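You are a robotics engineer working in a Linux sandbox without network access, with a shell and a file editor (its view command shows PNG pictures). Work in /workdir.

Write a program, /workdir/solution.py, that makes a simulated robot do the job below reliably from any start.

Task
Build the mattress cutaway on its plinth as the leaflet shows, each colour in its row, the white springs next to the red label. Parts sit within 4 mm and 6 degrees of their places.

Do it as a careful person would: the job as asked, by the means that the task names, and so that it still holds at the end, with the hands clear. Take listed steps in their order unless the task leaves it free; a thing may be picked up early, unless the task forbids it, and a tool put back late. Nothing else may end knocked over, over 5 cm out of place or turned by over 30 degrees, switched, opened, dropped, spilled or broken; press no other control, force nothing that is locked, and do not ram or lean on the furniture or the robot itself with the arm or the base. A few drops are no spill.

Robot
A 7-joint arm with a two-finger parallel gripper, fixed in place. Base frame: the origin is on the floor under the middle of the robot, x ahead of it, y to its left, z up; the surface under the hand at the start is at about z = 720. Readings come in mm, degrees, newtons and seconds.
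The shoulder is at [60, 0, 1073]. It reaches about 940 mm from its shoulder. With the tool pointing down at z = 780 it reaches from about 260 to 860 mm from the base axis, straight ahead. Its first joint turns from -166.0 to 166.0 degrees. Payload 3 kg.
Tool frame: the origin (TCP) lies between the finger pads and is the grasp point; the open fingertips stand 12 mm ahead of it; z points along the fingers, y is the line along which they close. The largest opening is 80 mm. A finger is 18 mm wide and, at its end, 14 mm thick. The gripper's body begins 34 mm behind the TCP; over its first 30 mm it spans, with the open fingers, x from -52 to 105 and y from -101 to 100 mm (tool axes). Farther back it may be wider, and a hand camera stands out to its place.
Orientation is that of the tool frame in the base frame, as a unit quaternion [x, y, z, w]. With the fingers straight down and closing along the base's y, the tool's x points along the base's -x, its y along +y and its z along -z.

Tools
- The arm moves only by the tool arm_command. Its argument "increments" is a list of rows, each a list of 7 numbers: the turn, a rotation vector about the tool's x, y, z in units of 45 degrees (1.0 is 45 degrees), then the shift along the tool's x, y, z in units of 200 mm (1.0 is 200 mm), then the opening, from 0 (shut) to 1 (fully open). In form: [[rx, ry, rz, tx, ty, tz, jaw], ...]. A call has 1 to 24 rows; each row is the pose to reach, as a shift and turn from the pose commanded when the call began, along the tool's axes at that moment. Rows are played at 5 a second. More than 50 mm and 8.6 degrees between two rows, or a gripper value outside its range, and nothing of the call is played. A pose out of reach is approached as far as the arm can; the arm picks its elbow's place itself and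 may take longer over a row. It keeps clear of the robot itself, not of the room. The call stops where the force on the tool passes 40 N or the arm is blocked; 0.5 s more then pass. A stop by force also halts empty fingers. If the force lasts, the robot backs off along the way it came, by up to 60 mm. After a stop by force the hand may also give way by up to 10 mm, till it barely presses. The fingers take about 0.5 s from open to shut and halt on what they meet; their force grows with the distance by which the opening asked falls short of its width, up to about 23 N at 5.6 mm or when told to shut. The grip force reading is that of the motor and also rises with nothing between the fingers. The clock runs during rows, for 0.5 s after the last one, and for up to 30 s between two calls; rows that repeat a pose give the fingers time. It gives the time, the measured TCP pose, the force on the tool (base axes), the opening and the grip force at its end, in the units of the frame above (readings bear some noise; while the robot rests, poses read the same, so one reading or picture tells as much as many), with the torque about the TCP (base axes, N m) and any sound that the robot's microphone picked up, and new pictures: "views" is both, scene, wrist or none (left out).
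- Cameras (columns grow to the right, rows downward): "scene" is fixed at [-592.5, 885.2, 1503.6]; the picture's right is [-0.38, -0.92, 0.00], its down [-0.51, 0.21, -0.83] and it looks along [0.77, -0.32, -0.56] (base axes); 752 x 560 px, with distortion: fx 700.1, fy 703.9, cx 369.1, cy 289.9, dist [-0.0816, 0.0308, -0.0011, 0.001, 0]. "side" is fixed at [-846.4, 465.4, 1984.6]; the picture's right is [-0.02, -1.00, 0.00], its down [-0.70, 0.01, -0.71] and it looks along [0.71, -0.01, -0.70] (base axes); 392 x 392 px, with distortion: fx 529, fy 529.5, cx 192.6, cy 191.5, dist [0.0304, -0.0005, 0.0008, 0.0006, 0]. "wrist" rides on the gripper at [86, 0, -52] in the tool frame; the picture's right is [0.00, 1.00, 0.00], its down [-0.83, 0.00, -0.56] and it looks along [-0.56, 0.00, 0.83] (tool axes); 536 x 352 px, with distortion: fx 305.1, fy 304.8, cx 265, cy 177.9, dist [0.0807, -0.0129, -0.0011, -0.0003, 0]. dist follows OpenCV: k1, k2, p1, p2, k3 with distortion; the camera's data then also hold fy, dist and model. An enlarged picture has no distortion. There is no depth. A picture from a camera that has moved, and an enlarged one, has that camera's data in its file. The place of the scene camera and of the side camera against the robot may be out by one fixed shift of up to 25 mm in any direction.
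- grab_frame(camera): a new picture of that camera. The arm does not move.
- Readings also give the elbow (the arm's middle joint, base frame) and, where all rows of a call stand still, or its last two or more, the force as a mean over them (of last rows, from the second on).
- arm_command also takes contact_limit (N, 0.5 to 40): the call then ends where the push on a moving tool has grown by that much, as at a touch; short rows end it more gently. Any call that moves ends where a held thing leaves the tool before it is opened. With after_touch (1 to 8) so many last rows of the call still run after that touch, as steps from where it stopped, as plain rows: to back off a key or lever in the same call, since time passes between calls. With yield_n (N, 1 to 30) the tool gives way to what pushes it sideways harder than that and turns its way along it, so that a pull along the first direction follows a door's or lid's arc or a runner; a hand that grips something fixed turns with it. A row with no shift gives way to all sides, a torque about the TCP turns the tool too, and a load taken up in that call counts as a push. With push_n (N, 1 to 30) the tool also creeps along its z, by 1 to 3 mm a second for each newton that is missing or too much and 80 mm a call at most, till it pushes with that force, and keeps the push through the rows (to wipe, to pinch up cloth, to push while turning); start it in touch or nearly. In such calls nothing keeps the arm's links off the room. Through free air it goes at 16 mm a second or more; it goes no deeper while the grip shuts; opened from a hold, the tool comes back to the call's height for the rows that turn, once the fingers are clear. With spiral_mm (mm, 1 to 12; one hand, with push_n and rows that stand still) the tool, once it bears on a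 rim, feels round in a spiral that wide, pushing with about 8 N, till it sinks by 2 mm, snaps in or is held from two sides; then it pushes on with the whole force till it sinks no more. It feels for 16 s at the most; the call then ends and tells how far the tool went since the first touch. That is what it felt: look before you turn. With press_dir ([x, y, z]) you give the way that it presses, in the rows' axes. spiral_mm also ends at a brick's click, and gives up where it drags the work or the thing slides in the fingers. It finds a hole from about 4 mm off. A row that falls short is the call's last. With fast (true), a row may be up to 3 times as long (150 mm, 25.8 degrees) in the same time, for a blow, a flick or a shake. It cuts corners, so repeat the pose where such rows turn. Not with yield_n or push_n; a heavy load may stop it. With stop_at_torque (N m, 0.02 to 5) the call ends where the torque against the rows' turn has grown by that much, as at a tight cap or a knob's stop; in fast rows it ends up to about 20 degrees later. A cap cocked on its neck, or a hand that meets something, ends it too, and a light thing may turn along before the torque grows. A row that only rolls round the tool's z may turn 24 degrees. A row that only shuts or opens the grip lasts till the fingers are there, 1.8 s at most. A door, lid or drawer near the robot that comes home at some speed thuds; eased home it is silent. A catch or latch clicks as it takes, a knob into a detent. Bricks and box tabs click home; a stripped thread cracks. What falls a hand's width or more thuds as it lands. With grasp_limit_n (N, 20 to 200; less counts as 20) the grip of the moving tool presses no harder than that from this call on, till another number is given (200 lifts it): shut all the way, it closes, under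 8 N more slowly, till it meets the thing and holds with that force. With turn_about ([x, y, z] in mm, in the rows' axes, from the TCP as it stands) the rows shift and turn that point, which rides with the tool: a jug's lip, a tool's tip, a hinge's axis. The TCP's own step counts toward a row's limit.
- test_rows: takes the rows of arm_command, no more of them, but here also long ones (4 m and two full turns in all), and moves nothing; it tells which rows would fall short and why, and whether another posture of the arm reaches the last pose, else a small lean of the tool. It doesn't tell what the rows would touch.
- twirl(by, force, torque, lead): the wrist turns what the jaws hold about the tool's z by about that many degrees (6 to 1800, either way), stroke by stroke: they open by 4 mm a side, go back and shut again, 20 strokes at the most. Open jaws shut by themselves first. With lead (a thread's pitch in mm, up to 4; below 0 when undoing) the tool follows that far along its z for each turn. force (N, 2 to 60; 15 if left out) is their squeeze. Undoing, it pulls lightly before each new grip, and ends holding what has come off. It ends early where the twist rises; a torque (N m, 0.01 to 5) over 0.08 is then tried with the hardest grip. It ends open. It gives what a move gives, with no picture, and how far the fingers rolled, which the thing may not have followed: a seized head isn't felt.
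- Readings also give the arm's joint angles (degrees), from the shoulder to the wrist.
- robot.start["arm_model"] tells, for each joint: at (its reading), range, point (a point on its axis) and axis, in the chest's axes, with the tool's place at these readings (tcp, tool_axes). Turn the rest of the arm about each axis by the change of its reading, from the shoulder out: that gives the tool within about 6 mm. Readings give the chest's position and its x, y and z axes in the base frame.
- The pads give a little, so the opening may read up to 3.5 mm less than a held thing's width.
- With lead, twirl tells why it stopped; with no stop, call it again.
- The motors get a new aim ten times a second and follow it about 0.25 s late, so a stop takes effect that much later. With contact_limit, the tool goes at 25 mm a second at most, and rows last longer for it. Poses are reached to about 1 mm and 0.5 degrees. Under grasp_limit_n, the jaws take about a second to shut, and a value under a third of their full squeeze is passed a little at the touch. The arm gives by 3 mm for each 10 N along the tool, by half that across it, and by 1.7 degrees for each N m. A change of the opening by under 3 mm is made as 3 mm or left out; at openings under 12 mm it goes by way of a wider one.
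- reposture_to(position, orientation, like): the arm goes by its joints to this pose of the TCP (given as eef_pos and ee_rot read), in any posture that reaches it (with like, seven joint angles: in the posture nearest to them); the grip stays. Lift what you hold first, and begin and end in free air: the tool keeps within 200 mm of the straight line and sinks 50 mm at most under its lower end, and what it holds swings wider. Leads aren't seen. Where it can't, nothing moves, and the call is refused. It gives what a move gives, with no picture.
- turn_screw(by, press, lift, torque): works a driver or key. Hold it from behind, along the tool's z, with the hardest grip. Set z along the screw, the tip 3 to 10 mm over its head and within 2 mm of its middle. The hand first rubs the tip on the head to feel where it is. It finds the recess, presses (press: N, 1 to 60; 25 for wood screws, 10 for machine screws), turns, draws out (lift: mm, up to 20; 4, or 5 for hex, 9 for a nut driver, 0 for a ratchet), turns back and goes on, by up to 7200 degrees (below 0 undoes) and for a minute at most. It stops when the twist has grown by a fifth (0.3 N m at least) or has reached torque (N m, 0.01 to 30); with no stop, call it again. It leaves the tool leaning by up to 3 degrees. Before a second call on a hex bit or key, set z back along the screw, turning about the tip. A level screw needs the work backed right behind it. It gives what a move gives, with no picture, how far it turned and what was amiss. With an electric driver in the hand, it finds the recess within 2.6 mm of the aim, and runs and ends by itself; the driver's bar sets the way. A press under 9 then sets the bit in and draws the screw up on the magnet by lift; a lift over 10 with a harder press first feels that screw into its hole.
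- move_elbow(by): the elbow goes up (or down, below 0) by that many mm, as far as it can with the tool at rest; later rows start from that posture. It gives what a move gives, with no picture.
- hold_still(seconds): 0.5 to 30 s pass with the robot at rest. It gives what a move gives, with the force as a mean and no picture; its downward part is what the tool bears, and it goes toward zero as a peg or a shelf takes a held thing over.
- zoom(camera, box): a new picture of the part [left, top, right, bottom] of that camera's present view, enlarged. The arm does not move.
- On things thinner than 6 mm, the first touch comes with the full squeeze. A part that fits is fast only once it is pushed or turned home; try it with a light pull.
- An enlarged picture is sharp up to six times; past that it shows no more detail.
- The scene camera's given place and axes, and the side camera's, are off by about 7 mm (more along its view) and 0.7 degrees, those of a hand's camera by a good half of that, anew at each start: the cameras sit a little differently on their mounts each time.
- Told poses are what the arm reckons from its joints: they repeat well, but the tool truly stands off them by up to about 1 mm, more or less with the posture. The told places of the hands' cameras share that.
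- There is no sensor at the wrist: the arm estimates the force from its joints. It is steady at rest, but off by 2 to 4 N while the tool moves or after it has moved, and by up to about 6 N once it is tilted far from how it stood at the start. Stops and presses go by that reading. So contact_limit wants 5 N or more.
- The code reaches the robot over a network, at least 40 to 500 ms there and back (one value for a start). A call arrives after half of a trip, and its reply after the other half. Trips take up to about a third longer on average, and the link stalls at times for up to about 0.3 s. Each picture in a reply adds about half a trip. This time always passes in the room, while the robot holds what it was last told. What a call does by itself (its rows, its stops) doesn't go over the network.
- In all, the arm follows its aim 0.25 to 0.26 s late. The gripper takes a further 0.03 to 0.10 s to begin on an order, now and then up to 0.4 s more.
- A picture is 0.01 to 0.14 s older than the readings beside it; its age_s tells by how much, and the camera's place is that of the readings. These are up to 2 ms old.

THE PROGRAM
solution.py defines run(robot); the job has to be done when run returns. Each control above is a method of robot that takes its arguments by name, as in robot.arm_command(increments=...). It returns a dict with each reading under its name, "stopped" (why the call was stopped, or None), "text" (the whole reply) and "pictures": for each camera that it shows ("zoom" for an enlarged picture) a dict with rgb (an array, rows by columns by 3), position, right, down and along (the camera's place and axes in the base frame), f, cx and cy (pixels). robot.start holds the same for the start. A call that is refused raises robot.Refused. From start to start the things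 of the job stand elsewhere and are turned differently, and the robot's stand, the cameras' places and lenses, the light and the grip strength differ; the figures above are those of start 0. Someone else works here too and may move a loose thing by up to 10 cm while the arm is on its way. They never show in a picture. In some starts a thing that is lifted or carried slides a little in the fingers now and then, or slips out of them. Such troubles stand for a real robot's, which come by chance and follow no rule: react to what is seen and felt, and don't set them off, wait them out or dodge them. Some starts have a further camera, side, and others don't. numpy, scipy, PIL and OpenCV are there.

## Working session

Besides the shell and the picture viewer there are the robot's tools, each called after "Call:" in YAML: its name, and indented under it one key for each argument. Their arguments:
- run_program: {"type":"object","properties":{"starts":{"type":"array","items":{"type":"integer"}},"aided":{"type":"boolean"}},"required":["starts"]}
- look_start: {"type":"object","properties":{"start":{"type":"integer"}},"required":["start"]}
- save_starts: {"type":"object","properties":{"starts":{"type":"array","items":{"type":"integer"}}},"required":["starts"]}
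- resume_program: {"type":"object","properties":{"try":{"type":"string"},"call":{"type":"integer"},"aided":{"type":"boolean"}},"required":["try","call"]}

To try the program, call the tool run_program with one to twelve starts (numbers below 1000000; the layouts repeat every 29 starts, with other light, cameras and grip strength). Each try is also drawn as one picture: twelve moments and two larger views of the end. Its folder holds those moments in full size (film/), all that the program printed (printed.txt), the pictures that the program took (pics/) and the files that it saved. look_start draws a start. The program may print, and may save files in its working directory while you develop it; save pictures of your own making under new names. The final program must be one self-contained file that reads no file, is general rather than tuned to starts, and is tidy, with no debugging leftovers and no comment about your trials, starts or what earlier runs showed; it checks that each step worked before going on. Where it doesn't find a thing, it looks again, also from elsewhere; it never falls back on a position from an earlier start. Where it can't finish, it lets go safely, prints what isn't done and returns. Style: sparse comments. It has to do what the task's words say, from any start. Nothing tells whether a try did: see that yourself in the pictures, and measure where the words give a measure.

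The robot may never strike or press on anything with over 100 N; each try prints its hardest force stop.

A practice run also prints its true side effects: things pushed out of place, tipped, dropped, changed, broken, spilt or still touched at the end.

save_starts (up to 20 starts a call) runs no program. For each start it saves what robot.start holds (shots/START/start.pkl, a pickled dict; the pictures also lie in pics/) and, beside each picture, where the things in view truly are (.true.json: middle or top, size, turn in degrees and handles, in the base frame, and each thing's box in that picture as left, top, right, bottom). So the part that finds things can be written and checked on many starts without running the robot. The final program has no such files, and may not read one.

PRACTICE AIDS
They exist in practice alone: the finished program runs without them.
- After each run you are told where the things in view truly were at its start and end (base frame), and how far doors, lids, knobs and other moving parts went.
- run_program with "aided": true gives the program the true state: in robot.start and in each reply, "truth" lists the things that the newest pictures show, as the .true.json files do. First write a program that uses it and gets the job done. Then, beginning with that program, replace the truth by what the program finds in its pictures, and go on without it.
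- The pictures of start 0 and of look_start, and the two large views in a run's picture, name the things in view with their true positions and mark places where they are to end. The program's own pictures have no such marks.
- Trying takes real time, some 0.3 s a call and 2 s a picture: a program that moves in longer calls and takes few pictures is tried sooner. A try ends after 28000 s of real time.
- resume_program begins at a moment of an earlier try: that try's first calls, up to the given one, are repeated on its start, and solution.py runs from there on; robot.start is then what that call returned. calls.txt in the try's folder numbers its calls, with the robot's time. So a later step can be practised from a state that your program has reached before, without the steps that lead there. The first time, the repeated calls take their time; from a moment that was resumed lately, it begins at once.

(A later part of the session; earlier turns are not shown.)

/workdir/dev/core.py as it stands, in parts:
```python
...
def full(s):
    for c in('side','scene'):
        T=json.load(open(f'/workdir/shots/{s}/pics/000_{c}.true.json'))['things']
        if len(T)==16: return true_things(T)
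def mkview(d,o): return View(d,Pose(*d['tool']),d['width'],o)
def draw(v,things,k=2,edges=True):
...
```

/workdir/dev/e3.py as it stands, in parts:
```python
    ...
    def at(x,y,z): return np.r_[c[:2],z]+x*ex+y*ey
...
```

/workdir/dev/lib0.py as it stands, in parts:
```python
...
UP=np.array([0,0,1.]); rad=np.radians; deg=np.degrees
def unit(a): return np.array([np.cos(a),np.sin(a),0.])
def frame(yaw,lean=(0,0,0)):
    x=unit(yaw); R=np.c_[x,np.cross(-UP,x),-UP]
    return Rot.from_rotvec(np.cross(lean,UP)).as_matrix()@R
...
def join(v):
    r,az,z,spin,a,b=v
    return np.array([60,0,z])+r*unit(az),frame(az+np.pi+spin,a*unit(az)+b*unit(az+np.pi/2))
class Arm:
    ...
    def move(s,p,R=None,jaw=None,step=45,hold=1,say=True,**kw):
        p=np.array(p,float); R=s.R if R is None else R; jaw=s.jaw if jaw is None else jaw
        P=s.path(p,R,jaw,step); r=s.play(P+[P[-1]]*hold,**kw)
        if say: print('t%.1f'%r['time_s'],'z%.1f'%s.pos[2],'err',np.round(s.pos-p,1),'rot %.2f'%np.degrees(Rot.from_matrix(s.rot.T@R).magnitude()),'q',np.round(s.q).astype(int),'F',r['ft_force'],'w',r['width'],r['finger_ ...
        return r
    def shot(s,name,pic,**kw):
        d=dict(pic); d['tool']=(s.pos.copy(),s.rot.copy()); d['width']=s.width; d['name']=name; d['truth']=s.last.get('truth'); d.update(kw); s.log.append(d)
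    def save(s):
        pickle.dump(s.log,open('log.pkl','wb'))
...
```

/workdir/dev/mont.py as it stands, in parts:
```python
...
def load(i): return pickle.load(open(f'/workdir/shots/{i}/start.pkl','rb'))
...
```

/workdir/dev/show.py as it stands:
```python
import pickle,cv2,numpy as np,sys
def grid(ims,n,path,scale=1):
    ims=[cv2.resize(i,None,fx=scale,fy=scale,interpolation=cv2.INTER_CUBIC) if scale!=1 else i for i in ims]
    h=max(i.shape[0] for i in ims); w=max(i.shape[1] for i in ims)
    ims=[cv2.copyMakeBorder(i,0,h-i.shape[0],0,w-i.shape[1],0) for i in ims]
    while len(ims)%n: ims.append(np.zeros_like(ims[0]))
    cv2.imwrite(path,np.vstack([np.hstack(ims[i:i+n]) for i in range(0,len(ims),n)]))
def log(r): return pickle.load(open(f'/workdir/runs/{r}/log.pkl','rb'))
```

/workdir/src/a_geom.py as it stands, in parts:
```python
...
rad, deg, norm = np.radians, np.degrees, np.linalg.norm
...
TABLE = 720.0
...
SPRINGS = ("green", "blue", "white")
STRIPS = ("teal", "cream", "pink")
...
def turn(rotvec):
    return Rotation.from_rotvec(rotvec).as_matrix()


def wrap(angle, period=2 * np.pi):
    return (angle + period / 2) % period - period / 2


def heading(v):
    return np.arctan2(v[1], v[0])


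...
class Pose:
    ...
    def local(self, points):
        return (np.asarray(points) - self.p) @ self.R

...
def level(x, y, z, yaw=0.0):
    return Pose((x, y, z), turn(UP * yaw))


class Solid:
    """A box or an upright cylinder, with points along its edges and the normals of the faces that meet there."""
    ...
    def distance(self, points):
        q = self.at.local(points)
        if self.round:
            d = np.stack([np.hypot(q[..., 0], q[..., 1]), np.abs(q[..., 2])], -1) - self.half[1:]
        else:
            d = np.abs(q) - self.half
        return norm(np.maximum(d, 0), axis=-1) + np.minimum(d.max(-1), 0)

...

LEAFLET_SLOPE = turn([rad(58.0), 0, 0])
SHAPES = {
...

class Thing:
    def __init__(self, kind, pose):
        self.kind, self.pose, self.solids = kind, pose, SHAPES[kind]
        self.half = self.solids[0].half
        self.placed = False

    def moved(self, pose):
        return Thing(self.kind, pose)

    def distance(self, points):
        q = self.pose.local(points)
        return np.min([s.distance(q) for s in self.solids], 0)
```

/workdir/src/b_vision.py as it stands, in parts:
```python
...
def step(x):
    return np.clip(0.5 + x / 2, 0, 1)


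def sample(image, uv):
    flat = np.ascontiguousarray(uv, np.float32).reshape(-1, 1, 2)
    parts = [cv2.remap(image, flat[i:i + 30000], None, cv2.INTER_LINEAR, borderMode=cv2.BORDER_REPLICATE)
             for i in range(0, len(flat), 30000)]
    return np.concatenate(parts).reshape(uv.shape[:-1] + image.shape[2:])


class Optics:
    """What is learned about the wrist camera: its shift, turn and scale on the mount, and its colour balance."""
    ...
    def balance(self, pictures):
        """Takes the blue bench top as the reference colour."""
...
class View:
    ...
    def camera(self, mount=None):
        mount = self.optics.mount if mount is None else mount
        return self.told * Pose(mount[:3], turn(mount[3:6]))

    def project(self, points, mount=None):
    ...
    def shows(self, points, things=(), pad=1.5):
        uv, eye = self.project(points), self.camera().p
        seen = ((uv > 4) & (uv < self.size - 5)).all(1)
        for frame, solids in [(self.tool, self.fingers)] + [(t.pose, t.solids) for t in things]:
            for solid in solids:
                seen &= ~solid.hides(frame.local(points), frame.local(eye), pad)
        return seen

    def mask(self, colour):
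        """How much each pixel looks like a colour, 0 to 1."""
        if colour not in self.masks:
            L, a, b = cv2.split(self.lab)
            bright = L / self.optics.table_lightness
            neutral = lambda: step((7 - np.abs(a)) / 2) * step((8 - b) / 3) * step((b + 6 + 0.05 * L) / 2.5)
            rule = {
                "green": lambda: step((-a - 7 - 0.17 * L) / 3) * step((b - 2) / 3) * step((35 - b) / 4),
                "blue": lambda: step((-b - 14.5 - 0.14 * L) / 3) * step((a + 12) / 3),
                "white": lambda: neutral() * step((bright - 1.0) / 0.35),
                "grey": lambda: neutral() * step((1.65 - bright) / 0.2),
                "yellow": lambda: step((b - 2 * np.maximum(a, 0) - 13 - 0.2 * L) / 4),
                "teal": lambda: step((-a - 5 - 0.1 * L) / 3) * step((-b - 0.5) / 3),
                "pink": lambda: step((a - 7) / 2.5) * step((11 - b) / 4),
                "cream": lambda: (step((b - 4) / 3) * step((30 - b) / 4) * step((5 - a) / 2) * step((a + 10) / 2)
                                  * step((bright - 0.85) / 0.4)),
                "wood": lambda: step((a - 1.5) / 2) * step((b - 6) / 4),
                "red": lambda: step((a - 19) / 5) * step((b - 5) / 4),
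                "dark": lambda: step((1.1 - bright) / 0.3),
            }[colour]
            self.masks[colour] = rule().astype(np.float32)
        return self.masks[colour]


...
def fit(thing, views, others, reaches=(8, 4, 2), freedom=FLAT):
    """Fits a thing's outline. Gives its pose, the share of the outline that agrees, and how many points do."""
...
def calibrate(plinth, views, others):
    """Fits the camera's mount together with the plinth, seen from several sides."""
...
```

View /workdir/dev/a.jpg

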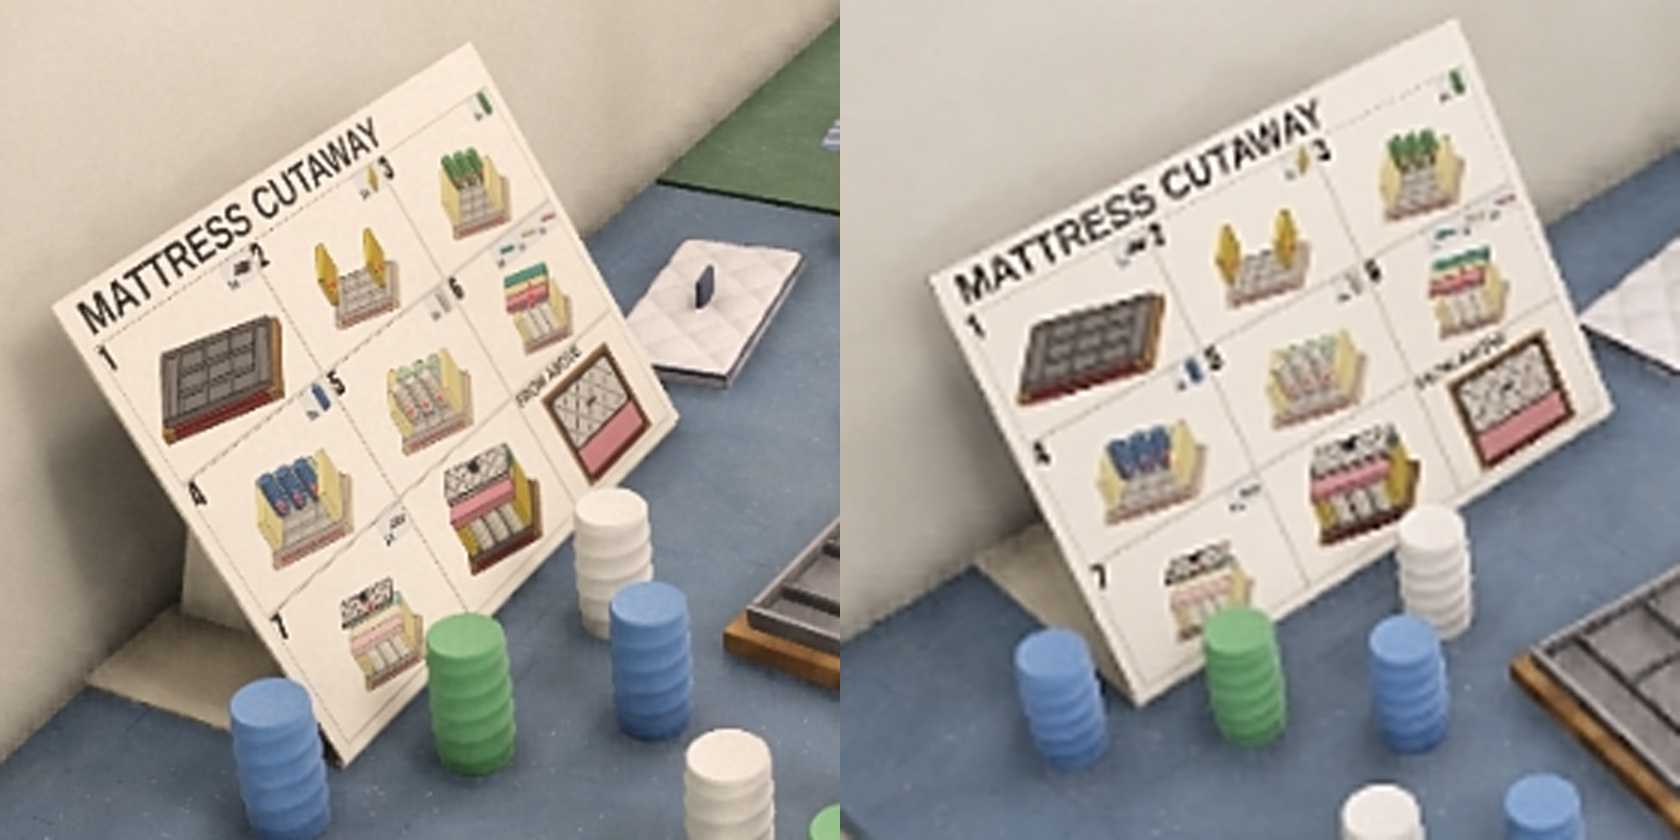

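```bash
cd /workdir/dev; cat > t4.py <<'E'
from core import *
d=pickle.load(open('/workdir/shots/0/start.pkl','rb'))['pictures']
def ray(c,u):
    K=np.array([[c['f'],0,c['cx']],[0,c['fy'],c['cy']],[0,0,1]]); x=cv2.undistortPoints(np.array([[u]],float),K,np.array(c['dist']))[0,0]
    return c['right']*x[0]+c['down']*x[1]+c['along']
for cam,o,k,U in(('scene',(100,120),3,[(52,307),(470,42),(678,420),(342,765),(86,683)]),('side',(20,70),5,[(89,276),(617,19),(773,408),(297,706),(134,565)])):
    c=d[cam]; R=[ray(c,(np.array(u)+.5)/k-.5+o) for u in U]; p=c['position']
    g=lambda r:p+r*(722-p[2])/r[2]
    BR,BL,base=g(R[2]),g(R[3]),g(R[4]); ex=(BR-BL)/norm(BR-BL); ey=np.cross(UP,ex)
    print(cam,'width',norm(BR-BL),'base',(base-BL)@ex,(base-BL)@ey, BL,BR)
    for r,B in((R[0],BL),(R[1],BR)):
        T=p+r*((B-p)@ex)/(r@ex)-B; print(' top',T@ey,T[2],norm(T),deg(np.arctan2(T[2],T@ey)))
E
python3 t4.py
cat > e4.py <<'E'
def run(robot):
    a=Arm(robot); T=robot.start['truth']
    pn=[t for t in T if 'panel' in t['name']][0]; c=np.array(pn['centre']); y=rad(pn['yaw'])
    def zoomat(cam,P,w=110):
        pic=robot.start['pictures'][cam]; d=P-pic['position']; k=pic['f']/(d@pic['along']); u=pic['cx']+k*(d@pic['right']); v=pic['cy']+k*(d@pic['down']); w=w*k
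        z=robot.zoom(camera=cam,box=[int(u-w*1.33),int(v-w),int(u+w*1.33),int(v+w)]); a.shot('hand',z['pictures']['zoom'])
    cam=robot.start['pictures']['scene']['position']
    p=np.array([330,-200,1150.]); d=p-cam; hd=np.arctan2(d[1],d[0])
    for yaw,jaw in((hd+np.pi/2,40),(hd+np.pi,20)):
        a.move(p,frame(yaw),jaw=jaw,hold=2); zoomat('scene',a.pos+UP*50,130)
    zoomat('scene',a.pos+UP*10,55)
    a.move(np.r_[c[:2],1000],frame(y+np.pi),jaw=80)
    for yy in(y+np.pi,y+np.pi/2):
        r=a.move(np.r_[c[:2],860]+unit(yy)*30,frame(yy),views='wrist',hold=2); a.shot('panel',r['pictures']['wrist'])
    # closed-loop settling test
    R=frame(y+np.pi); p=np.r_[c[:2],800]; a.move(p,R,hold=2)
    for i in range(3):
        e=p-a.pos; ew=Rot.from_matrix(R@a.rot.T); a.move(a.p+e,ew.as_matrix()@a.R,hold=0,say=False); print('settle',np.round(a.pos-p,2),'%.2f'%deg(Rot.from_matrix(R@a.rot.T).magnitude()))
    a.move(np.r_[c[:2],765],R,jaw=30); a.move(np.r_[c[:2],750],R,step=8)
    for w in(12,9,6,3,0): a.move(a.p,jaw=w,hold=0)
    r=a.move(np.r_[c[:2],800],views='wrist'); a.shot('panel',r['pictures']['wrist'])
    a.move(np.r_[c[:2],745],step=4,contact_limit=6); a.move(a.p,jaw=30); a.move(a.p+UP*60)
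    p=np.r_[c[:2],750]+unit(y+np.pi/2)*35; a.move(p+UP*40,jaw=0); a.move(p-UP*20,step=2,contact_limit=5,hold=0); a.move(p+UP*60)
    p=np.array([520,-5,745.]); p=np.r_[c[:2],745]+unit(y+np.pi/2)*75; a.move(p+UP*60); a.move(p); a.move(p-UP*20,step=2,contact_limit=5,hold=0); a.move(p+UP*60)
    a.save()
E
cat lib0.py e4.py > ../solution.py; python3 -c "
import pickle
for s in (7,3): print(pickle.load(open(f'/workdir/shots/{s}/start.pkl','rb'))['pictures']['scene']['position'])"
```

```text
scene width 413.16139656104275 base -3.943329963612505 184.48947415147686 [348.84 782.83 722.  ] [629.55 479.67 722.  ]
 top 146.9874193705166 260.911153809701 299.466077603981 60.60474392935747
 top 148.84844829400603 259.2281927514714 298.9232618528163 60.13562067016937
side width 429.49606316976855 base 0.13413216899328229 189.09757871219597 [355.29 819.91 722.  ] [653.14 510.47 722.  ]
 top 143.4246781846429 273.85740817736644 309.14158297775646 62.358037222473136
 top 148.80855092159166 263.7937509987363 302.8714709135993 60.57224378759335
[ 382.  -451.  1459.5]
[ 138.  -568.1 1380. ]
```

Call:
run_program:
  starts: [3]
  aided: true

```text
start 3: the program crashed; ended at 5 s after 2 calls; force stops 0; side effects: none; picture: runs/009_start3/film.png
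truly, at the start (base frame, mm): sample plinth middle [453.0, 297.0, 736.0], turned 29.0 degrees; pocket spring middle [415.0, 606.0, 762.0], turned -11.0 degrees; pocket spring middle [338.0, 669.0, 762.0], turned -22.0 degrees; pocket spring middle [555.0, 514.0, 762.0], turned 1.0 degrees; pocket spring middle [321.0, 490.0, 762.0], turned 124.0 degrees; pocket spring middle [488.0, 603.0, 762.0], turned -106.0 degrees; pocket spring middle [473.0, 518.0, 762.0], turned 135.0 degrees; pocket spring middle [575.0, 616.0, 762.0], turned 70.0 degrees; pocket spring middle [313.0, 590.0, 762.0], turned 22.0 degrees; pocket spring middle [436.0, 699.0, 762.0], turned 68.0 degrees; foam edge rail middle [454.0, -216.0, 762.0], turned 31.0 degrees; foam edge rail middle [615.0, -225.0, 762.0], turned 97.0 degrees; foam strip middle [390.0, 27.0, 731.0], turned -89.0 degrees; foam strip middle [505.0, 21.0, 731.0], turned -75.0 degrees; foam strip middle [311.0, -18.0, 731.0], turned -90.0 degrees; quilted top panel middle [694.0, -51.0, 738.0], turned -108.0 degrees
truly, at the end (base frame, mm): sample plinth middle [453.0, 297.0, 736.0], turned 29.0 degrees; pocket spring middle [415.0, 606.0, 762.0], turned -11.0 degrees; pocket spring middle [338.0, 669.0, 762.0], turned -22.0 degrees; pocket spring middle [555.0, 514.0, 762.0], turned 1.0 degrees; pocket spring middle [321.0, 490.0, 762.0], turned 124.0 degrees; pocket spring middle [488.0, 603.0, 762.0], turned -106.0 degrees; pocket spring middle [473.0, 518.0, 762.0], turned 135.0 degrees; pocket spring middle [575.0, 616.0, 762.0], turned 70.0 degrees; pocket spring middle [313.0, 590.0, 762.0], turned 22.0 degrees; pocket spring middle [436.0, 699.0, 762.0], turned 68.0 degrees; foam edge rail middle [454.0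, -216.0, 762.0], turned 31.0 degrees; foam edge rail middle [615.0, -225.0, 762.0], turned 97.0 degrees; foam strip middle [390.0, 27.0, 731.0], turned -89.0 degrees; foam strip middle [505.0, 21.0, 731.0], turned -75.0 degrees; foam strip middle [311.0, -18.0, 731.0], turned -90.0 degrees; quilted top panel middle [694.0, -51.0, 738.0], turned -108.0 degrees
t4.5 z1150.0 err [-0.3 -0.1  0. ] rot 0.16 q [  8 -51 -33 143 -25  83  16] F [-0.8, 0.5, 0.1] w 40.0 0.0
Traceback (most recent call last):
  File "solution.py", line 59, in run
    a.move(p,frame(yaw),jaw=jaw,hold=2); zoomat('scene',a.pos+UP*50,130)
                                         ~~~~~~^^^^^^^^^^^^^^^^^^^^^^^^^
  File "solution.py", line 55, in zoomat
    z=robot.zoom(camera=cam,box=[int(u-w*1.33),int(v-w),int(u+w*1.33),int(v+w)]); a.shot('hand',z['pictures']['zoom'])
Refused: -11 is not a number from 0 to 560
```

```bash
cd /workdir/dev; sed -i 's/box=\[int(u-w\*1.33),int(v-w),int(u+w\*1.33),int(v+w)\]/box=[max(0,int(u-w*1.33)),max(0,int(v-w)),min(752,int(u+w*1.33)),min(560,int(v+w))]/; s/p=np.array(\[330,-200,1150.\])/p=np.array([420,-50,1010.])/' e4.py; cat lib0.py e4.py > ../solution.py
```

```text
(no output)
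```

Call:
run_program:
  starts: [3]
  aided: true

```text
start 3: the program ran to its end; ended at 67 s after 32 calls; force stops 3, the hardest at 67 N; side effects: none; picture: runs/010_start3/film.png
truly, at the start (base frame, mm): sample plinth middle [453.0, 297.0, 736.0], turned 29.0 degrees; pocket spring middle [415.0, 606.0, 762.0], turned -11.0 degrees; pocket spring middle [338.0, 669.0, 762.0], turned -22.0 degrees; pocket spring middle [555.0, 514.0, 762.0], turned 1.0 degrees; pocket spring middle [321.0, 490.0, 762.0], turned 124.0 degrees; pocket spring middle [488.0, 603.0, 762.0], turned -106.0 degrees; pocket spring middle [473.0, 518.0, 762.0], turned 135.0 degrees; pocket spring middle [575.0, 616.0, 762.0], turned 70.0 degrees; pocket spring middle [313.0, 590.0, 762.0], turned 22.0 degrees; pocket spring middle [436.0, 699.0, 762.0], turned 68.0 degrees; foam edge rail middle [454.0, -216.0, 762.0], turned 31.0 degrees; foam edge rail middle [615.0, -225.0, 762.0], turned 97.0 degrees; foam strip middle [390.0, 27.0, 731.0], turned -89.0 degrees; foam strip middle [505.0, 21.0, 731.0], turned -75.0 degrees; foam strip middle [311.0, -18.0, 731.0], turned -90.0 degrees; quilted top panel middle [694.0, -51.0, 738.0], turned -108.0 degrees
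truly, at the end (base frame, mm): sample plinth middle [453.0, 297.0, 736.0], turned 29.0 degrees; pocket spring middle [415.0, 606.0, 762.0], turned -11.0 degrees; pocket spring middle [338.0, 669.0, 762.0], turned -22.0 degrees; pocket spring middle [555.0, 514.0, 762.0], turned 1.0 degrees; pocket spring middle [321.0, 490.0, 762.0], turned 124.0 degrees; pocket spring middle [488.0, 603.0, 762.0], turned -106.0 degrees; pocket spring middle [473.0, 518.0, 762.0], turned 135.0 degrees; pocket spring middle [575.0, 616.0, 762.0], turned 70.0 degrees; pocket spring middle [313.0, 590.0, 762.0], turned 22.0 degrees; pocket spring middle [436.0, 699.0, 762.0], turned 68.0 degrees; foam edge rail middle [454.0, -216.0, 762.0], turned 31.0 degrees; foam edge rail middle [615.0, -225.0, 762.0], turned 97.0 degrees; foam strip middle [390.0, 27.0, 731.0], turned -89.0 degrees; foam strip middle [505.0, 21.0, 731.0], turned -75.0 degrees; foam strip middle [311.0, -18.0, 731.0], turned -90.0 degrees; quilted top panel middle [695.0, -52.0, 738.0], turned -108.0 degrees
t41.7 z750.1 err [-0.7 -0.4  0.1] rot 0.12 q [ 26  51 -32 102  41  39  78] F [0.3, 0.5, 0.4] w 9.9 0.2
t43.2 z750.2 err [-0.7 -0.3  0.2] rot 0.12 q [ 26  51 -32 102  41  39  78] F [0.4, 0.5, 0.4] w 5.9 0.4
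t44.4 z750.1 err [-0.7 -0.3  0.1] rot 0.12 q [ 26  51 -32 102  41  39  78] F [0.4, 0.4, 0.4] w 5.9 10.1
t45.6 z750.1 err [-0.7 -0.4  0.1] rot 0.12 q [ 26  51 -32 102  41  39  78] F [0.4, 0.5, 0.4] w 5.9 24.9
t47.0 z799.8 err [-1.  -0.2 -0.2] rot 0.23 q [ 29  45 -36 105  38  42  80] F [0.0, -0.5, 0.2] w 5.9 25.4
STOP stopped in row 15: the force on the tool changed by as much as was asked; the commanded pose now lies on the row's line, as far along as the tool got
t51.0 z749.9 err [ 0.  -1.   4.9] rot 0.23 q [ 26  51 -32 102  41  39  79] F [-0.2, 0.0, 0.5] w 5.9 24.6
t52.5 z749.9 err [0. 0. 0.] rot 0.00 q [ 26  51 -32 102  41  39  79] F [-0.3, 0.0, 0.5] w 30.1 0.0
t53.9 z810.4 err [-0.2  0.   0.5] rot 0.11 q [ 29  44 -36 105  37  43  81] F [0.5, -0.4, -0.2] w 30.1 0.0
t55.0 z789.1 err [-0.1 -0.3 -0.9] rot 0.00 q [ 24  51 -34  96  37  46  82] F [0.5, -0.8, -0.4] w 0.0 19.9
STOP stopped in row 24: the force on the tool changed by as much as was asked; the commanded pose now lies on the row's line, as far along as the tool got
t60.6 z747.2 err [ 0.3  0.1 17.2] rot 0.11 q [ 22  55 -31  94  39  42  81] F [-1.0, -0.3, 0.4] w 0.0 19.8
t62.0 z809.9 err [-0.6 -0.6 -0.1] rot 0.00 q [ 25  48 -34  97  35  47  82] F [-0.6, 0.5, -0.5] w 0.0 19.4
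STOP stopped in row 2: the force on the tool passed its limit at 67 N (the readings are from after the stop); the commanded pose is now the measured one
t63.4 z806.9 err [-15.6   4.7   1.9] rot 0.36 q [ 22  52 -34  90  35  50  83] F [-1.1, 0.3, 0.7] w 0.0 0.2
STOP stopped in row 2: the force on the tool passed its limit at 40 N (the readings are from after the stop); the commanded pose is now the measured one
t64.5 z803.6 err [-15.    5.   58.6] rot 0.41 q [ 22  52 -33  90  36  49  83] F [-3.0, -1.2, 0.8] w 0.0 0.1
STOP stopped in row 3: the force on the tool changed by as much as was asked; the commanded pose now lies on the row's line, as far along as the tool got
t66.0 z802.8 err [-14.6   4.7  77.8] rot 1.09 q [ 22  52 -33  91  36  47  82] F [-0.7, -0.5, 1.4] w 0.0 0.1
STOP stopped in row 2: the force on the tool passed its limit at 51 N (the readings are from after the stop); the commanded pose is now the measured one
t67.2 z801.7 err [-12.7   4.4  -3.3] rot 1.84 q [ 22  52 -33  92  37  45  81] F [-2.7, 0.9, 2.2] w 0.0 0.1
```

```bash
cd /workdir/dev; R=$(ls -t ../runs | head -1); head -8 ../runs/$R/printed.txt; python3 -c "
from show import *
L=log('$R'); grid([cv2.resize(d['rgb'][...,::-1],(600,int(600*d['rgb'].shape[0]/d['rgb'].shape[1])),interpolation=cv2.INTER_AREA) for d in L],3,'a.jpg'); print([(d['f'],np.linalg.norm(d['position']-d['tool'][0]),d['rgb'].shape) for d in L[:3]])"
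```

```text
t3.5 z1010.0 err [-0.3 -0.3  0. ] rot 0.27 q [ 19 -32 -27 156 -18  54  34] F [0.4, -0.1, 0.1] w 40.0 0.0
t7.4 z1010.2 err [-0.1 -0.2  0.2] rot 0.11 q [ 36 -38 -44 155 -30  58 -46] F [-0.5, 0.1, 0.5] w 20.0 0.1
t13.5 z999.9 err [-0.4 -0.5 -0.1] rot 0.18 q [ 35  26 -45 103  20  60  91] F [-1.1, -0.7, 0.4] w 79.9 0.1
t15.4 z860.0 err [-0.3 -0.3  0. ] rot 0.16 q [ 31  38 -36 105  30  47  88] F [-0.5, -0.5, 0.6] w 79.9 0.1
t24.2 z859.9 err [-0.3 -0.4 -0.1] rot 0.33 q [ -16   36   12  100  -10   45 -161] F [-0.5, 0.5, 0.4] w 79.9 0.1
t33.0 z800.1 err [-0.2 -0.3  0.1] rot 0.26 q [ 28  45 -35 105  38  42  80] F [-0.1, 0.9, 0.7] w 79.9 0.1
settle [ 0.  -0.4  0.5] 0.34
settle [ 0.2  0.1 -0.9] 0.32
[(1418.2, np.float64(695.9681961124373), (561, 752, 3)), (1418.2, np.float64(696.0172842681422), (561, 752, 3)), (3494.7, np.float64(696.0172842681422), (561, 752, 3))]
```

View /workdir/dev/a.jpg

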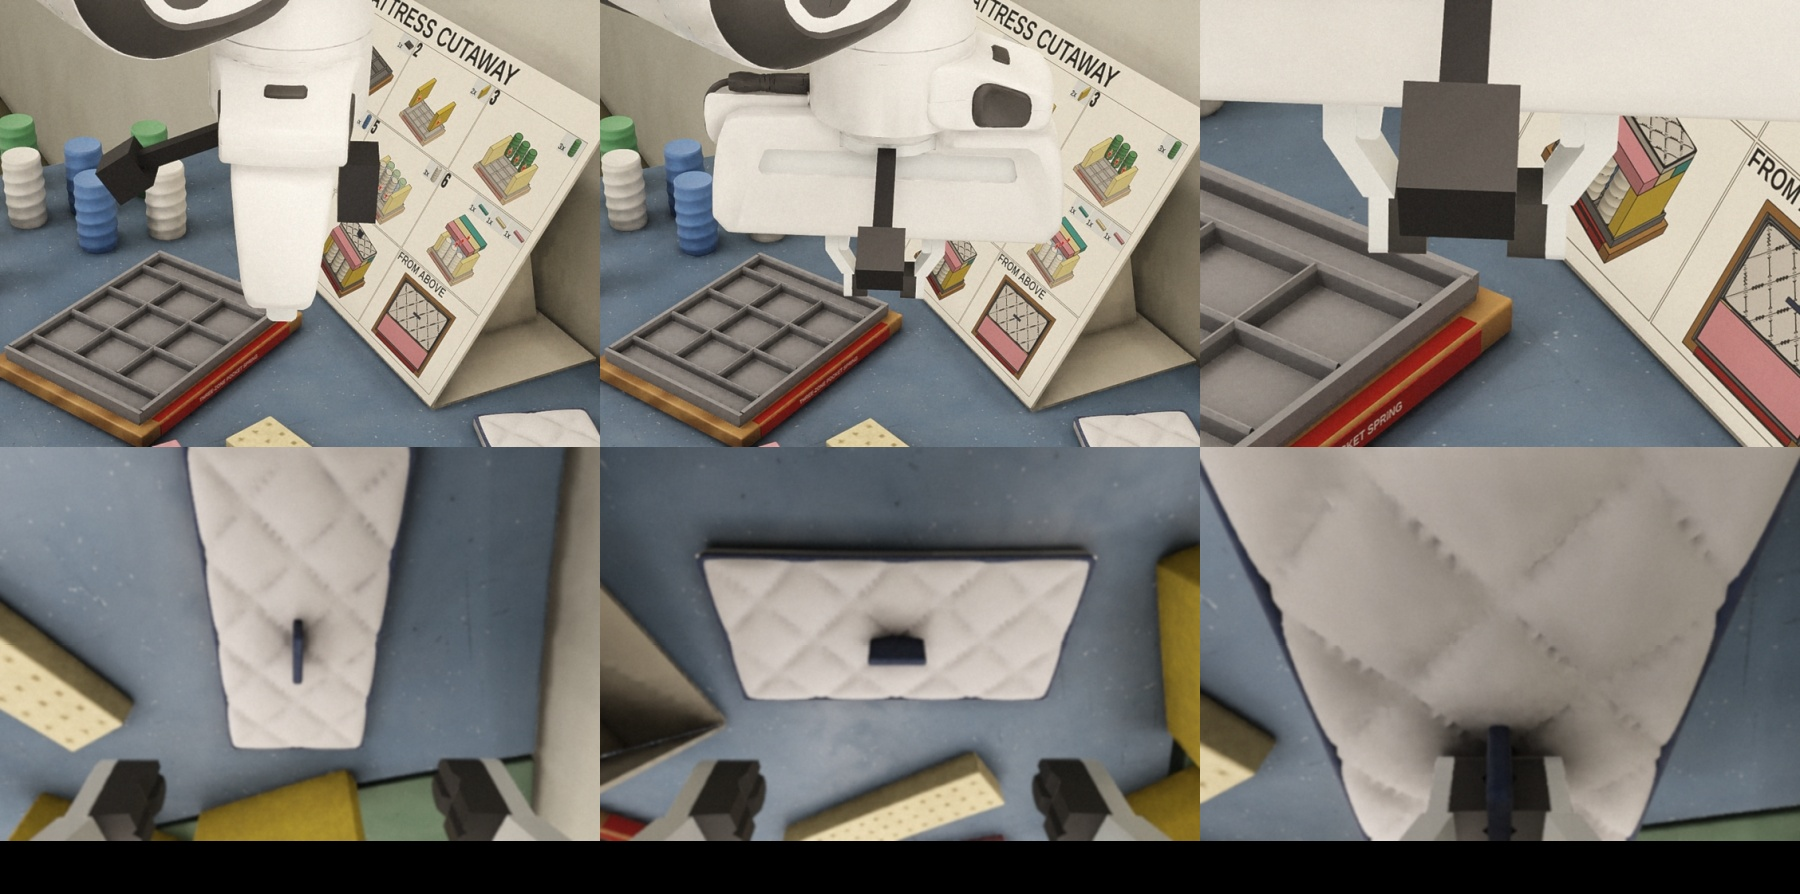

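```bash
cd /workdir; python3 - <<'E'
p='src/a_geom.py'; s=open(p).read()
a=s.index('LEAFLET_SLOPE = '); b=s.index('class Thing')
s=s[:a]+'''SLOPE = turn([rad(60.0), 0, 0])
# The first solid is the body; those with a colour are what the camera looks for.
SHAPES = {
    "rail": [Solid((78, 12, 42.5), "yellow", rim=0.99)],
    "panel": [Solid((107, 53, 7.5)), Solid((105, 51, 0.5), "white", Pose((0, 0, 6))),
              Solid((16, 3, 11), "dark", Pose((0, 0, 18.5)))],
    "plinth": [Solid((124.7, 95.8, 8), "wood"), Solid((114.2, 84.9, 8), "grey", Pose((0, 0, 16)))],
    "leaflet": [Solid((210, 95, 1), None, Pose((0, 95, 0))),
                Solid((210, 149, 1), "paper", Pose(SLOPE @ [0, 149, 1], SLOPE))],
    "wall": [Solid((1500, 10, 10), None, Pose((0, 10, 0)))],
    **{c: [Solid((23.2, 23.2, 42.5), c, round_=True, rim=0.915)] for c in SPRINGS},
    **{c: [Solid((107, 26, 11), c, rim=0.995)] for c in STRIPS},
}
STOCK = {"rail": 2, "green": 3, "blue": 3, "white": 3, "teal": 1, "cream": 1, "pink": 1, "panel": 1}


'''+s[b:]
s=s.replace('''    "wall": [Solid((1500, 10, 10), None, Pose((0, 10, 0)))],\n''','')
s=s.replace('''        self.placed = False

    def moved''','''        self.colour = next(s.colour for s in self.solids if s.colour)

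    def moved''')
s+='''
    def skin(self):
        return self.pose(np.vstack([s.at(s.points) for s in self.solids]))
'''
open(p,'w').write(s)
p='src/b_vision.py'; s=open(p).read()
s=s.replace('''                "grey": lambda''','''                "paper": lambda: step((8 - np.abs(a)) / 2) * step((14 - np.abs(b - 4)) / 3) * step((bright - 1.15) / 0.2),
                "bench": lambda: (step((-b - 3 - 0.08 * L) / 2) * step((6 - np.abs(a + 1)) / 2)
                                  * (1 - self.mask("blue"))),
                "grey": lambda''')
s=s.replace('''    def mask(self, colour):''','''    def glance(self, colour, points):
        """A colour's strength at these points, and which of them lie in the picture and clear of the fingers."""
        uv = self.project(points)
        left, right = self.project(self.tool([[10, s * (self.opening / 2 - 2), 14] for s in (-1, 1)]))
        clear = (uv[..., 1] < left[1] - 3) | ((uv[..., 0] > left[0]) & (uv[..., 0] < right[0]))
        return sample(self.mask(colour), uv), clear & ((uv > 1) & (uv < self.size - 2)).all(-1)

    def mask(self, colour):''')
open(p,'w').write(s)
E
cat > src/c_scene.py <<'E'


# ---------------------------------------------------------------- the scene

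def strength(views, colour, points):
    """Mean strength of a colour at these points over the views that show them, and the number of those."""
    glances = [v.glance(colour, points) for v in views]
    count = sum(seen.astype(int) for _, seen in glances)
    return sum(value * seen for value, seen in glances) / np.maximum(count, 1), count


def grid(centre, half, spacing):
    xs, ys = (np.arange(-h, h + 1, spacing) for h in half)
    return np.stack(np.meshgrid(xs, ys, [0.0]), -1)[:, :, 0] + centre


def contour(kind, rest):
    """Points round a resting thing: places, outward normals, and the heights of their lower and upper edges."""
    if kind == "leaflet":
        foot = [[x, 0, 0] for x in np.linspace(-195, 195, 12)]
        sides = [[s * 210, 0, 0] + SLOPE[:, 1] * k for s in (1, -1) for k in np.linspace(20, 200, 6)]
        points = np.array(foot + sides)
        return points, np.repeat([[0, -1, 0], [1, 0, 0], [-1, 0, 0]], [12, 6, 6], 0), 0.0, 0.0
    x, y, z = np.abs(rest) @ SHAPES[kind][0].half
    if kind in SPRINGS and rest[2, 2] > 0.9:
        normals = np.array([unit(a) for a in np.arange(16) * np.pi / 8])
        return normals * (x - 1), normals, -z, z
    along, across = np.linspace(-0.85, 0.85, 7), np.linspace(-0.6, 0.6, 4)
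    points = [[k * x, s * y, 0] for s in (1, -1) for k in along] + [[s * x, k * y, 0] for s in (1, -1) for k in across]
    normals = np.repeat([[0, 1, 0], [0, -1, 0], [1, 0, 0], [-1, 0, 0]], [7, 7, 4, 4], 0)
    z = z / 2 if kind in SPRINGS else z
    return np.array(points), normals, z if kind == "panel" else -z, z


def scan(kind, views, spots, rest, yaws, colours, band=6.0):
    """Rates each spot and yaw by colour inside the outline and none outside; gives distinct poses, best first."""
    points, normals, low, high = contour(kind, rest)
    scores = np.zeros((len(yaws), len(spots)))
    for i, yaw in enumerate(yaws):
        R = turn(UP * yaw)
        rim, out = spots[:, None] + points @ R.T, normals @ R.T
        total, count = 0.0, 0.0
        for view in views:
            facing = ((view.camera().p - rim) * out).sum(-1) > 0
            edge = rim + np.where(facing, low, high)[..., None] * UP
            inner, outer = ([view.glance(c, edge + s * band * out) for c in colours] for s in (-1, 1))
            seen = inner[0][1] & outer[0][1]
            contrast = np.max([v for v, _ in inner], 0) - 0.8 * np.max([v for v, _ in outer], 0)
            total, count = total + (contrast * seen).sum(1), count + seen.sum(1)
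        scores[i] = total / np.maximum(count + 2, 0.8 * len(points))
    best, poses = scores.max(0), []
    while len(poses) < 8 and best.max() > 0.3:
        k = best.argmax()
        poses.append((best[k], Pose(spots[k], turn(UP * yaws[scores[:, k].argmax()]) @ rest)))
        best[norm(spots - spots[k], axis=1) < 30] = 0
    return poses


class Scene:
    def __init__(self):
        self.bench, self.bench_half = None, None
        self.plinth, self.leaflet, self.parts = None, None, []

    def others(self, *without):
        return [t for t in [self.plinth, self.leaflet] + self.parts if t is not None and t not in without]

    def from_wall(self, points):
        return self.bench_half[1] - self.bench.local(points)[..., 1]

    def from_edge(self, points):
        return (self.bench_half - np.abs(self.bench.local(points)[..., :2])).min(-1)

    def spots(self, z, spacing):
        points = self.bench(grid(0, self.bench_half + 130, spacing).reshape(-1, 3))
        points[:, 2] = z
        return points[self.from_wall(points) > -20]

    def find_bench(self, views):
        points = grid(np.array([0, 0, TABLE]), (1250, 1250), 6)
        blue = (strength(views, "bench", points)[0] > 0.6).astype(np.uint8)
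        count, labels, stats, _ = cv2.connectedComponentsWithStats(cv2.morphologyEx(blue, cv2.MORPH_OPEN, np.ones((4, 4))))
        if count < 2:
            return False
        areas = stats[:, cv2.CC_STAT_AREA] * (np.arange(count) > 0)
        chosen = labels == areas.argmax()
        for label in np.flatnonzero(areas > 120):
            if np.ptp(points[labels == label], axis=0)[:2].min() > 70:
                chosen |= labels == label
        corners = cv2.boxPoints(cv2.minAreaRect(points[chosen][:, :2].astype(np.float32))).astype(float)
        centre, (short, long) = corners.mean(0), sorted(np.diff(corners[:3], axis=0), key=norm)
        self.bench = level(*centre, TABLE, heading(short * np.sign(short @ centre)) - np.pi / 2)
        self.bench_half = np.array([norm(long), norm(short)]) / 2 + 3
        return True

    def find_leaflet(self, views):
        spots = self.spots(TABLE + 1, 12)
        behind = spots + self.bench.R @ SLOPE[:, 1] * 12
        spots = spots[(strength(views, "paper", behind)[0] > 0.4) & (self.from_wall(spots) > 100)]
        yaws = self.bench.yaw + rad(np.arange(-45, 46, 5))
        for _, pose in scan("leaflet", views, spots, np.eye(3), yaws, ["paper"], 11)[:3] if len(spots) else []:
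            pose, share, _ = fit(Thing("leaflet", pose), views, [], (14, 7, 4))
            if share > 0.25:
                self.leaflet = Thing("leaflet", pose)
                return True
        return False

    def find_plinth(self, views, spots, others):
        yaws = rad(np.arange(0, 180, 4))
        for _, pose in scan("plinth", views, spots, np.eye(3), yaws, ["wood", "grey"])[:3] if len(spots) else []:
            pose, share, count = fit(Thing("plinth", pose), views, others, (10, 5, 3))
            if share > 0.45 and count > 60:
                return pose
        return None

    def face_label(self, views):
        """Turns the plinth's frame so that the red label lies on its -y side; tells if the label was plain to see."""
        red = []
        for side in (-1, 1):
            ledge = self.plinth.pose([[x, side * y, 8] for x in np.linspace(-90, 90, 19) for y in (90, 93.5)])
            red.append(max(v.glance("red", ledge)[0] @ v.shows(ledge + UP, [self.plinth], 0) for v in views))
        if red[1] > red[0]:
            self.plinth.pose = self.plinth.pose * level(0, 0, 0, np.pi)
        return max(red) > 6 + 2 * min(red)

    def candidates(self, kind, views, rest, base):
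        """Things of a kind that the views show resting this way on a surface at height base."""
        probe = Thing(kind, Pose())
        spots = self.spots(base + np.abs(rest[2]) @ probe.half, 5 if kind in SPRINGS else 7)
        spots = spots[strength(views, probe.colour, spots + [0, 0, 1])[0] > (0.25 if kind == "panel" else 0.45)]
        for thing in self.others():
            spots = spots[thing.distance(spots) > 5]
        if self.leaflet:
            spots = spots[self.leaflet.solids[0].distance(self.leaflet.pose.local(spots) * [1, 1, 0]) > 0]
        yaws = [0.0] if kind in SPRINGS and rest[2, 2] > 0.9 else rad(np.arange(0, 180, 6))
        found = []
        for score, pose in scan(kind, views, spots, rest, yaws, [probe.colour])[:STOCK[kind] + 2] if len(spots) else []:
            pose, share, count = fit(probe.moved(pose), views, self.others(), (9, 5, 3))
            if count > 15:
                found.append((score + share, probe.moved(pose)))
        return found

    def find_parts(self, views):
        """Adds the parts that the views show and the scene lacks."""
        found = [c for kind in STOCK if self.lacks(kind) for c in self.candidates(kind, views, np.eye(3), TABLE)]
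        for merit, thing in sorted(found, key=lambda c: -c[0]):
            if merit > 0.95 and self.lacks(thing.kind) and all(t.distance(thing.skin()).min() > -5 for t in self.others()):
                thing.merit = merit
                self.parts.append(thing)

    def lacks(self, kind):
        return STOCK[kind] - sum(p.kind == kind for p in self.parts)
E
cat > dev/t5.py <<'E'
from core import *
import time
ims=[]
for s in (0,1,3,9,10,16):
    L=log(f'005_start{s}'); o=Optics(); o.balance([d for d in L if d['name']=='s']); V=[mkview(d,o) for d in L]; T=full(s); S=Scene(); t0=time.time()
    S.find_bench(V[:3]); t1=time.time(); ok=S.find_leaflet(V[:3]); t2=time.time()
    sp=S.spots(728,8); sp=sp[strength(V[:3],'grey',sp+UP*14)[0]>.5]; sp=sp[S.from_edge(sp)>50]
    S.plinth=Thing('plinth',S.find_plinth(V[:3],sp,S.others())); t3=time.time(); lab=S.face_label(V)
    q=calibrate(S.plinth,V[1:2]+V[3:],S.others(S.plinth)); t4=time.time(); S.find_parts(V[:3]); t5=time.time()
    print(s,'bench',S.bench_half,'%.1f'%deg(S.bench.yaw),ok,'leaf',S.bench.local(S.leaflet.pose.p),'%.1f'%deg(wrap(S.leaflet.pose.yaw-S.bench.yaw)),lab,'pl',S.plinth.pose.p-T[0].pose.p,'%.1f'%deg(wrap(S.plinth.pose.yaw-T[0].pose.yaw)),'times',np.diff([t0,t1,t2,t3,t4,t5]))
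    print('  ',' '.join('%s %.1f|%.2f'%(p.kind[:2],min(norm(p.pose.p-t.pose.p) for t in T if t.kind==p.kind),p.merit) for p in S.parts),len(S.parts))
    if s in(3,10): ims+=[draw(v,S.others()) for v in V[:3]]
grid_=__import__('show').grid; grid_(ims,3,'a.jpg',.55)
E
cd dev; python3 t5.py
```

```text
0 bench [486.66 304.23] -45.0 True leaf [-93.94  96.12   1.  ] -1.7 True pl [-1.24  0.76  0.  ] 0.1 times [0.06 0.28 1.28 0.26 2.73]
   bl 2.6|1.92 gr 2.6|1.92 ra 1.9|1.92 wh 1.5|1.91 bl 2.9|1.90 ra 0.7|1.89 wh 1.6|1.89 wh 2.6|1.89 gr 1.7|1.88 cr 0.8|1.87 gr 2.6|1.86 bl 1.2|1.81 pi 0.9|1.75 pa 2.8|1.53 te 4.2|1.53 15
1 bench [484.54 299.98] -45.0 True leaf [-90.63  65.03   1.  ] -6.6 True pl [-0.13  1.42  0.  ] 0.5 times [0.04 0.33 1.12 0.23 2.78]
   cr 0.3|1.93 bl 1.2|1.92 ra 1.1|1.92 wh 0.8|1.92 gr 1.6|1.89 te 1.1|1.88 bl 1.4|1.88 gr 1.2|1.87 pi 0.6|1.85 bl 1.3|1.84 wh 1.3|1.83 wh 0.5|1.76 ra 1.5|1.68 gr 1.2|1.52 pa 1.3|1.38 15
3 bench [486. 300.] -90.0 True leaf [-51.08 100.96   1.  ] 0.4 True pl [-0.31  0.04  0.  ] -0.3 times [0.04 0.22 1.31 0.27 2.09]
   bl 2.3|1.90 ra 1.9|1.89 bl 1.3|1.85 gr 2.0|1.84 gr 2.2|1.83 gr 2.7|1.83 bl 2.2|1.79 wh 1.9|1.78 wh 1.5|1.74 pi 0.7|1.72 wh 2.3|1.70 pa 2.2|1.46 cr 1.2|1.36 ra 31.4|1.24 14
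9 bench [487.79 296.74] -89.1 True leaf [-61.89  86.71   1.  ] -3.1 True pl [-0.06  0.01  0.  ] -0.1 times [0.04 0.26 1.06 0.27 2.11]
   pi 0.6|1.91 gr 2.2|1.90 gr 0.9|1.90 ra 1.1|1.90 bl 1.5|1.87 bl 2.4|1.86 wh 1.8|1.81 bl 1.4|1.80 wh 1.2|1.80 gr 2.3|1.78 wh 2.4|1.75 ra 0.7|1.62 cr 2.0|1.54 pa 1.7|1.16 14Traceback (most recent call last):
  File "/workdir/dev/t5.py", line 8, in <module>
    S.plinth=Thing('plinth',S.find_plinth(V[:3],sp,S.others())); t3=time.time(); lab=S.face_label(V)
                                                                                     ~~~~~~~~~~~~^^^
  File "/workdir/src/c_scene.py", line 119, in face_label
    ledge = self.plinth.pose([[x, side * y, 8] for x in np.linspace(-90, 90, 19) for y in (90, 93.5)])
TypeError: 'NoneType' object is not callable
```

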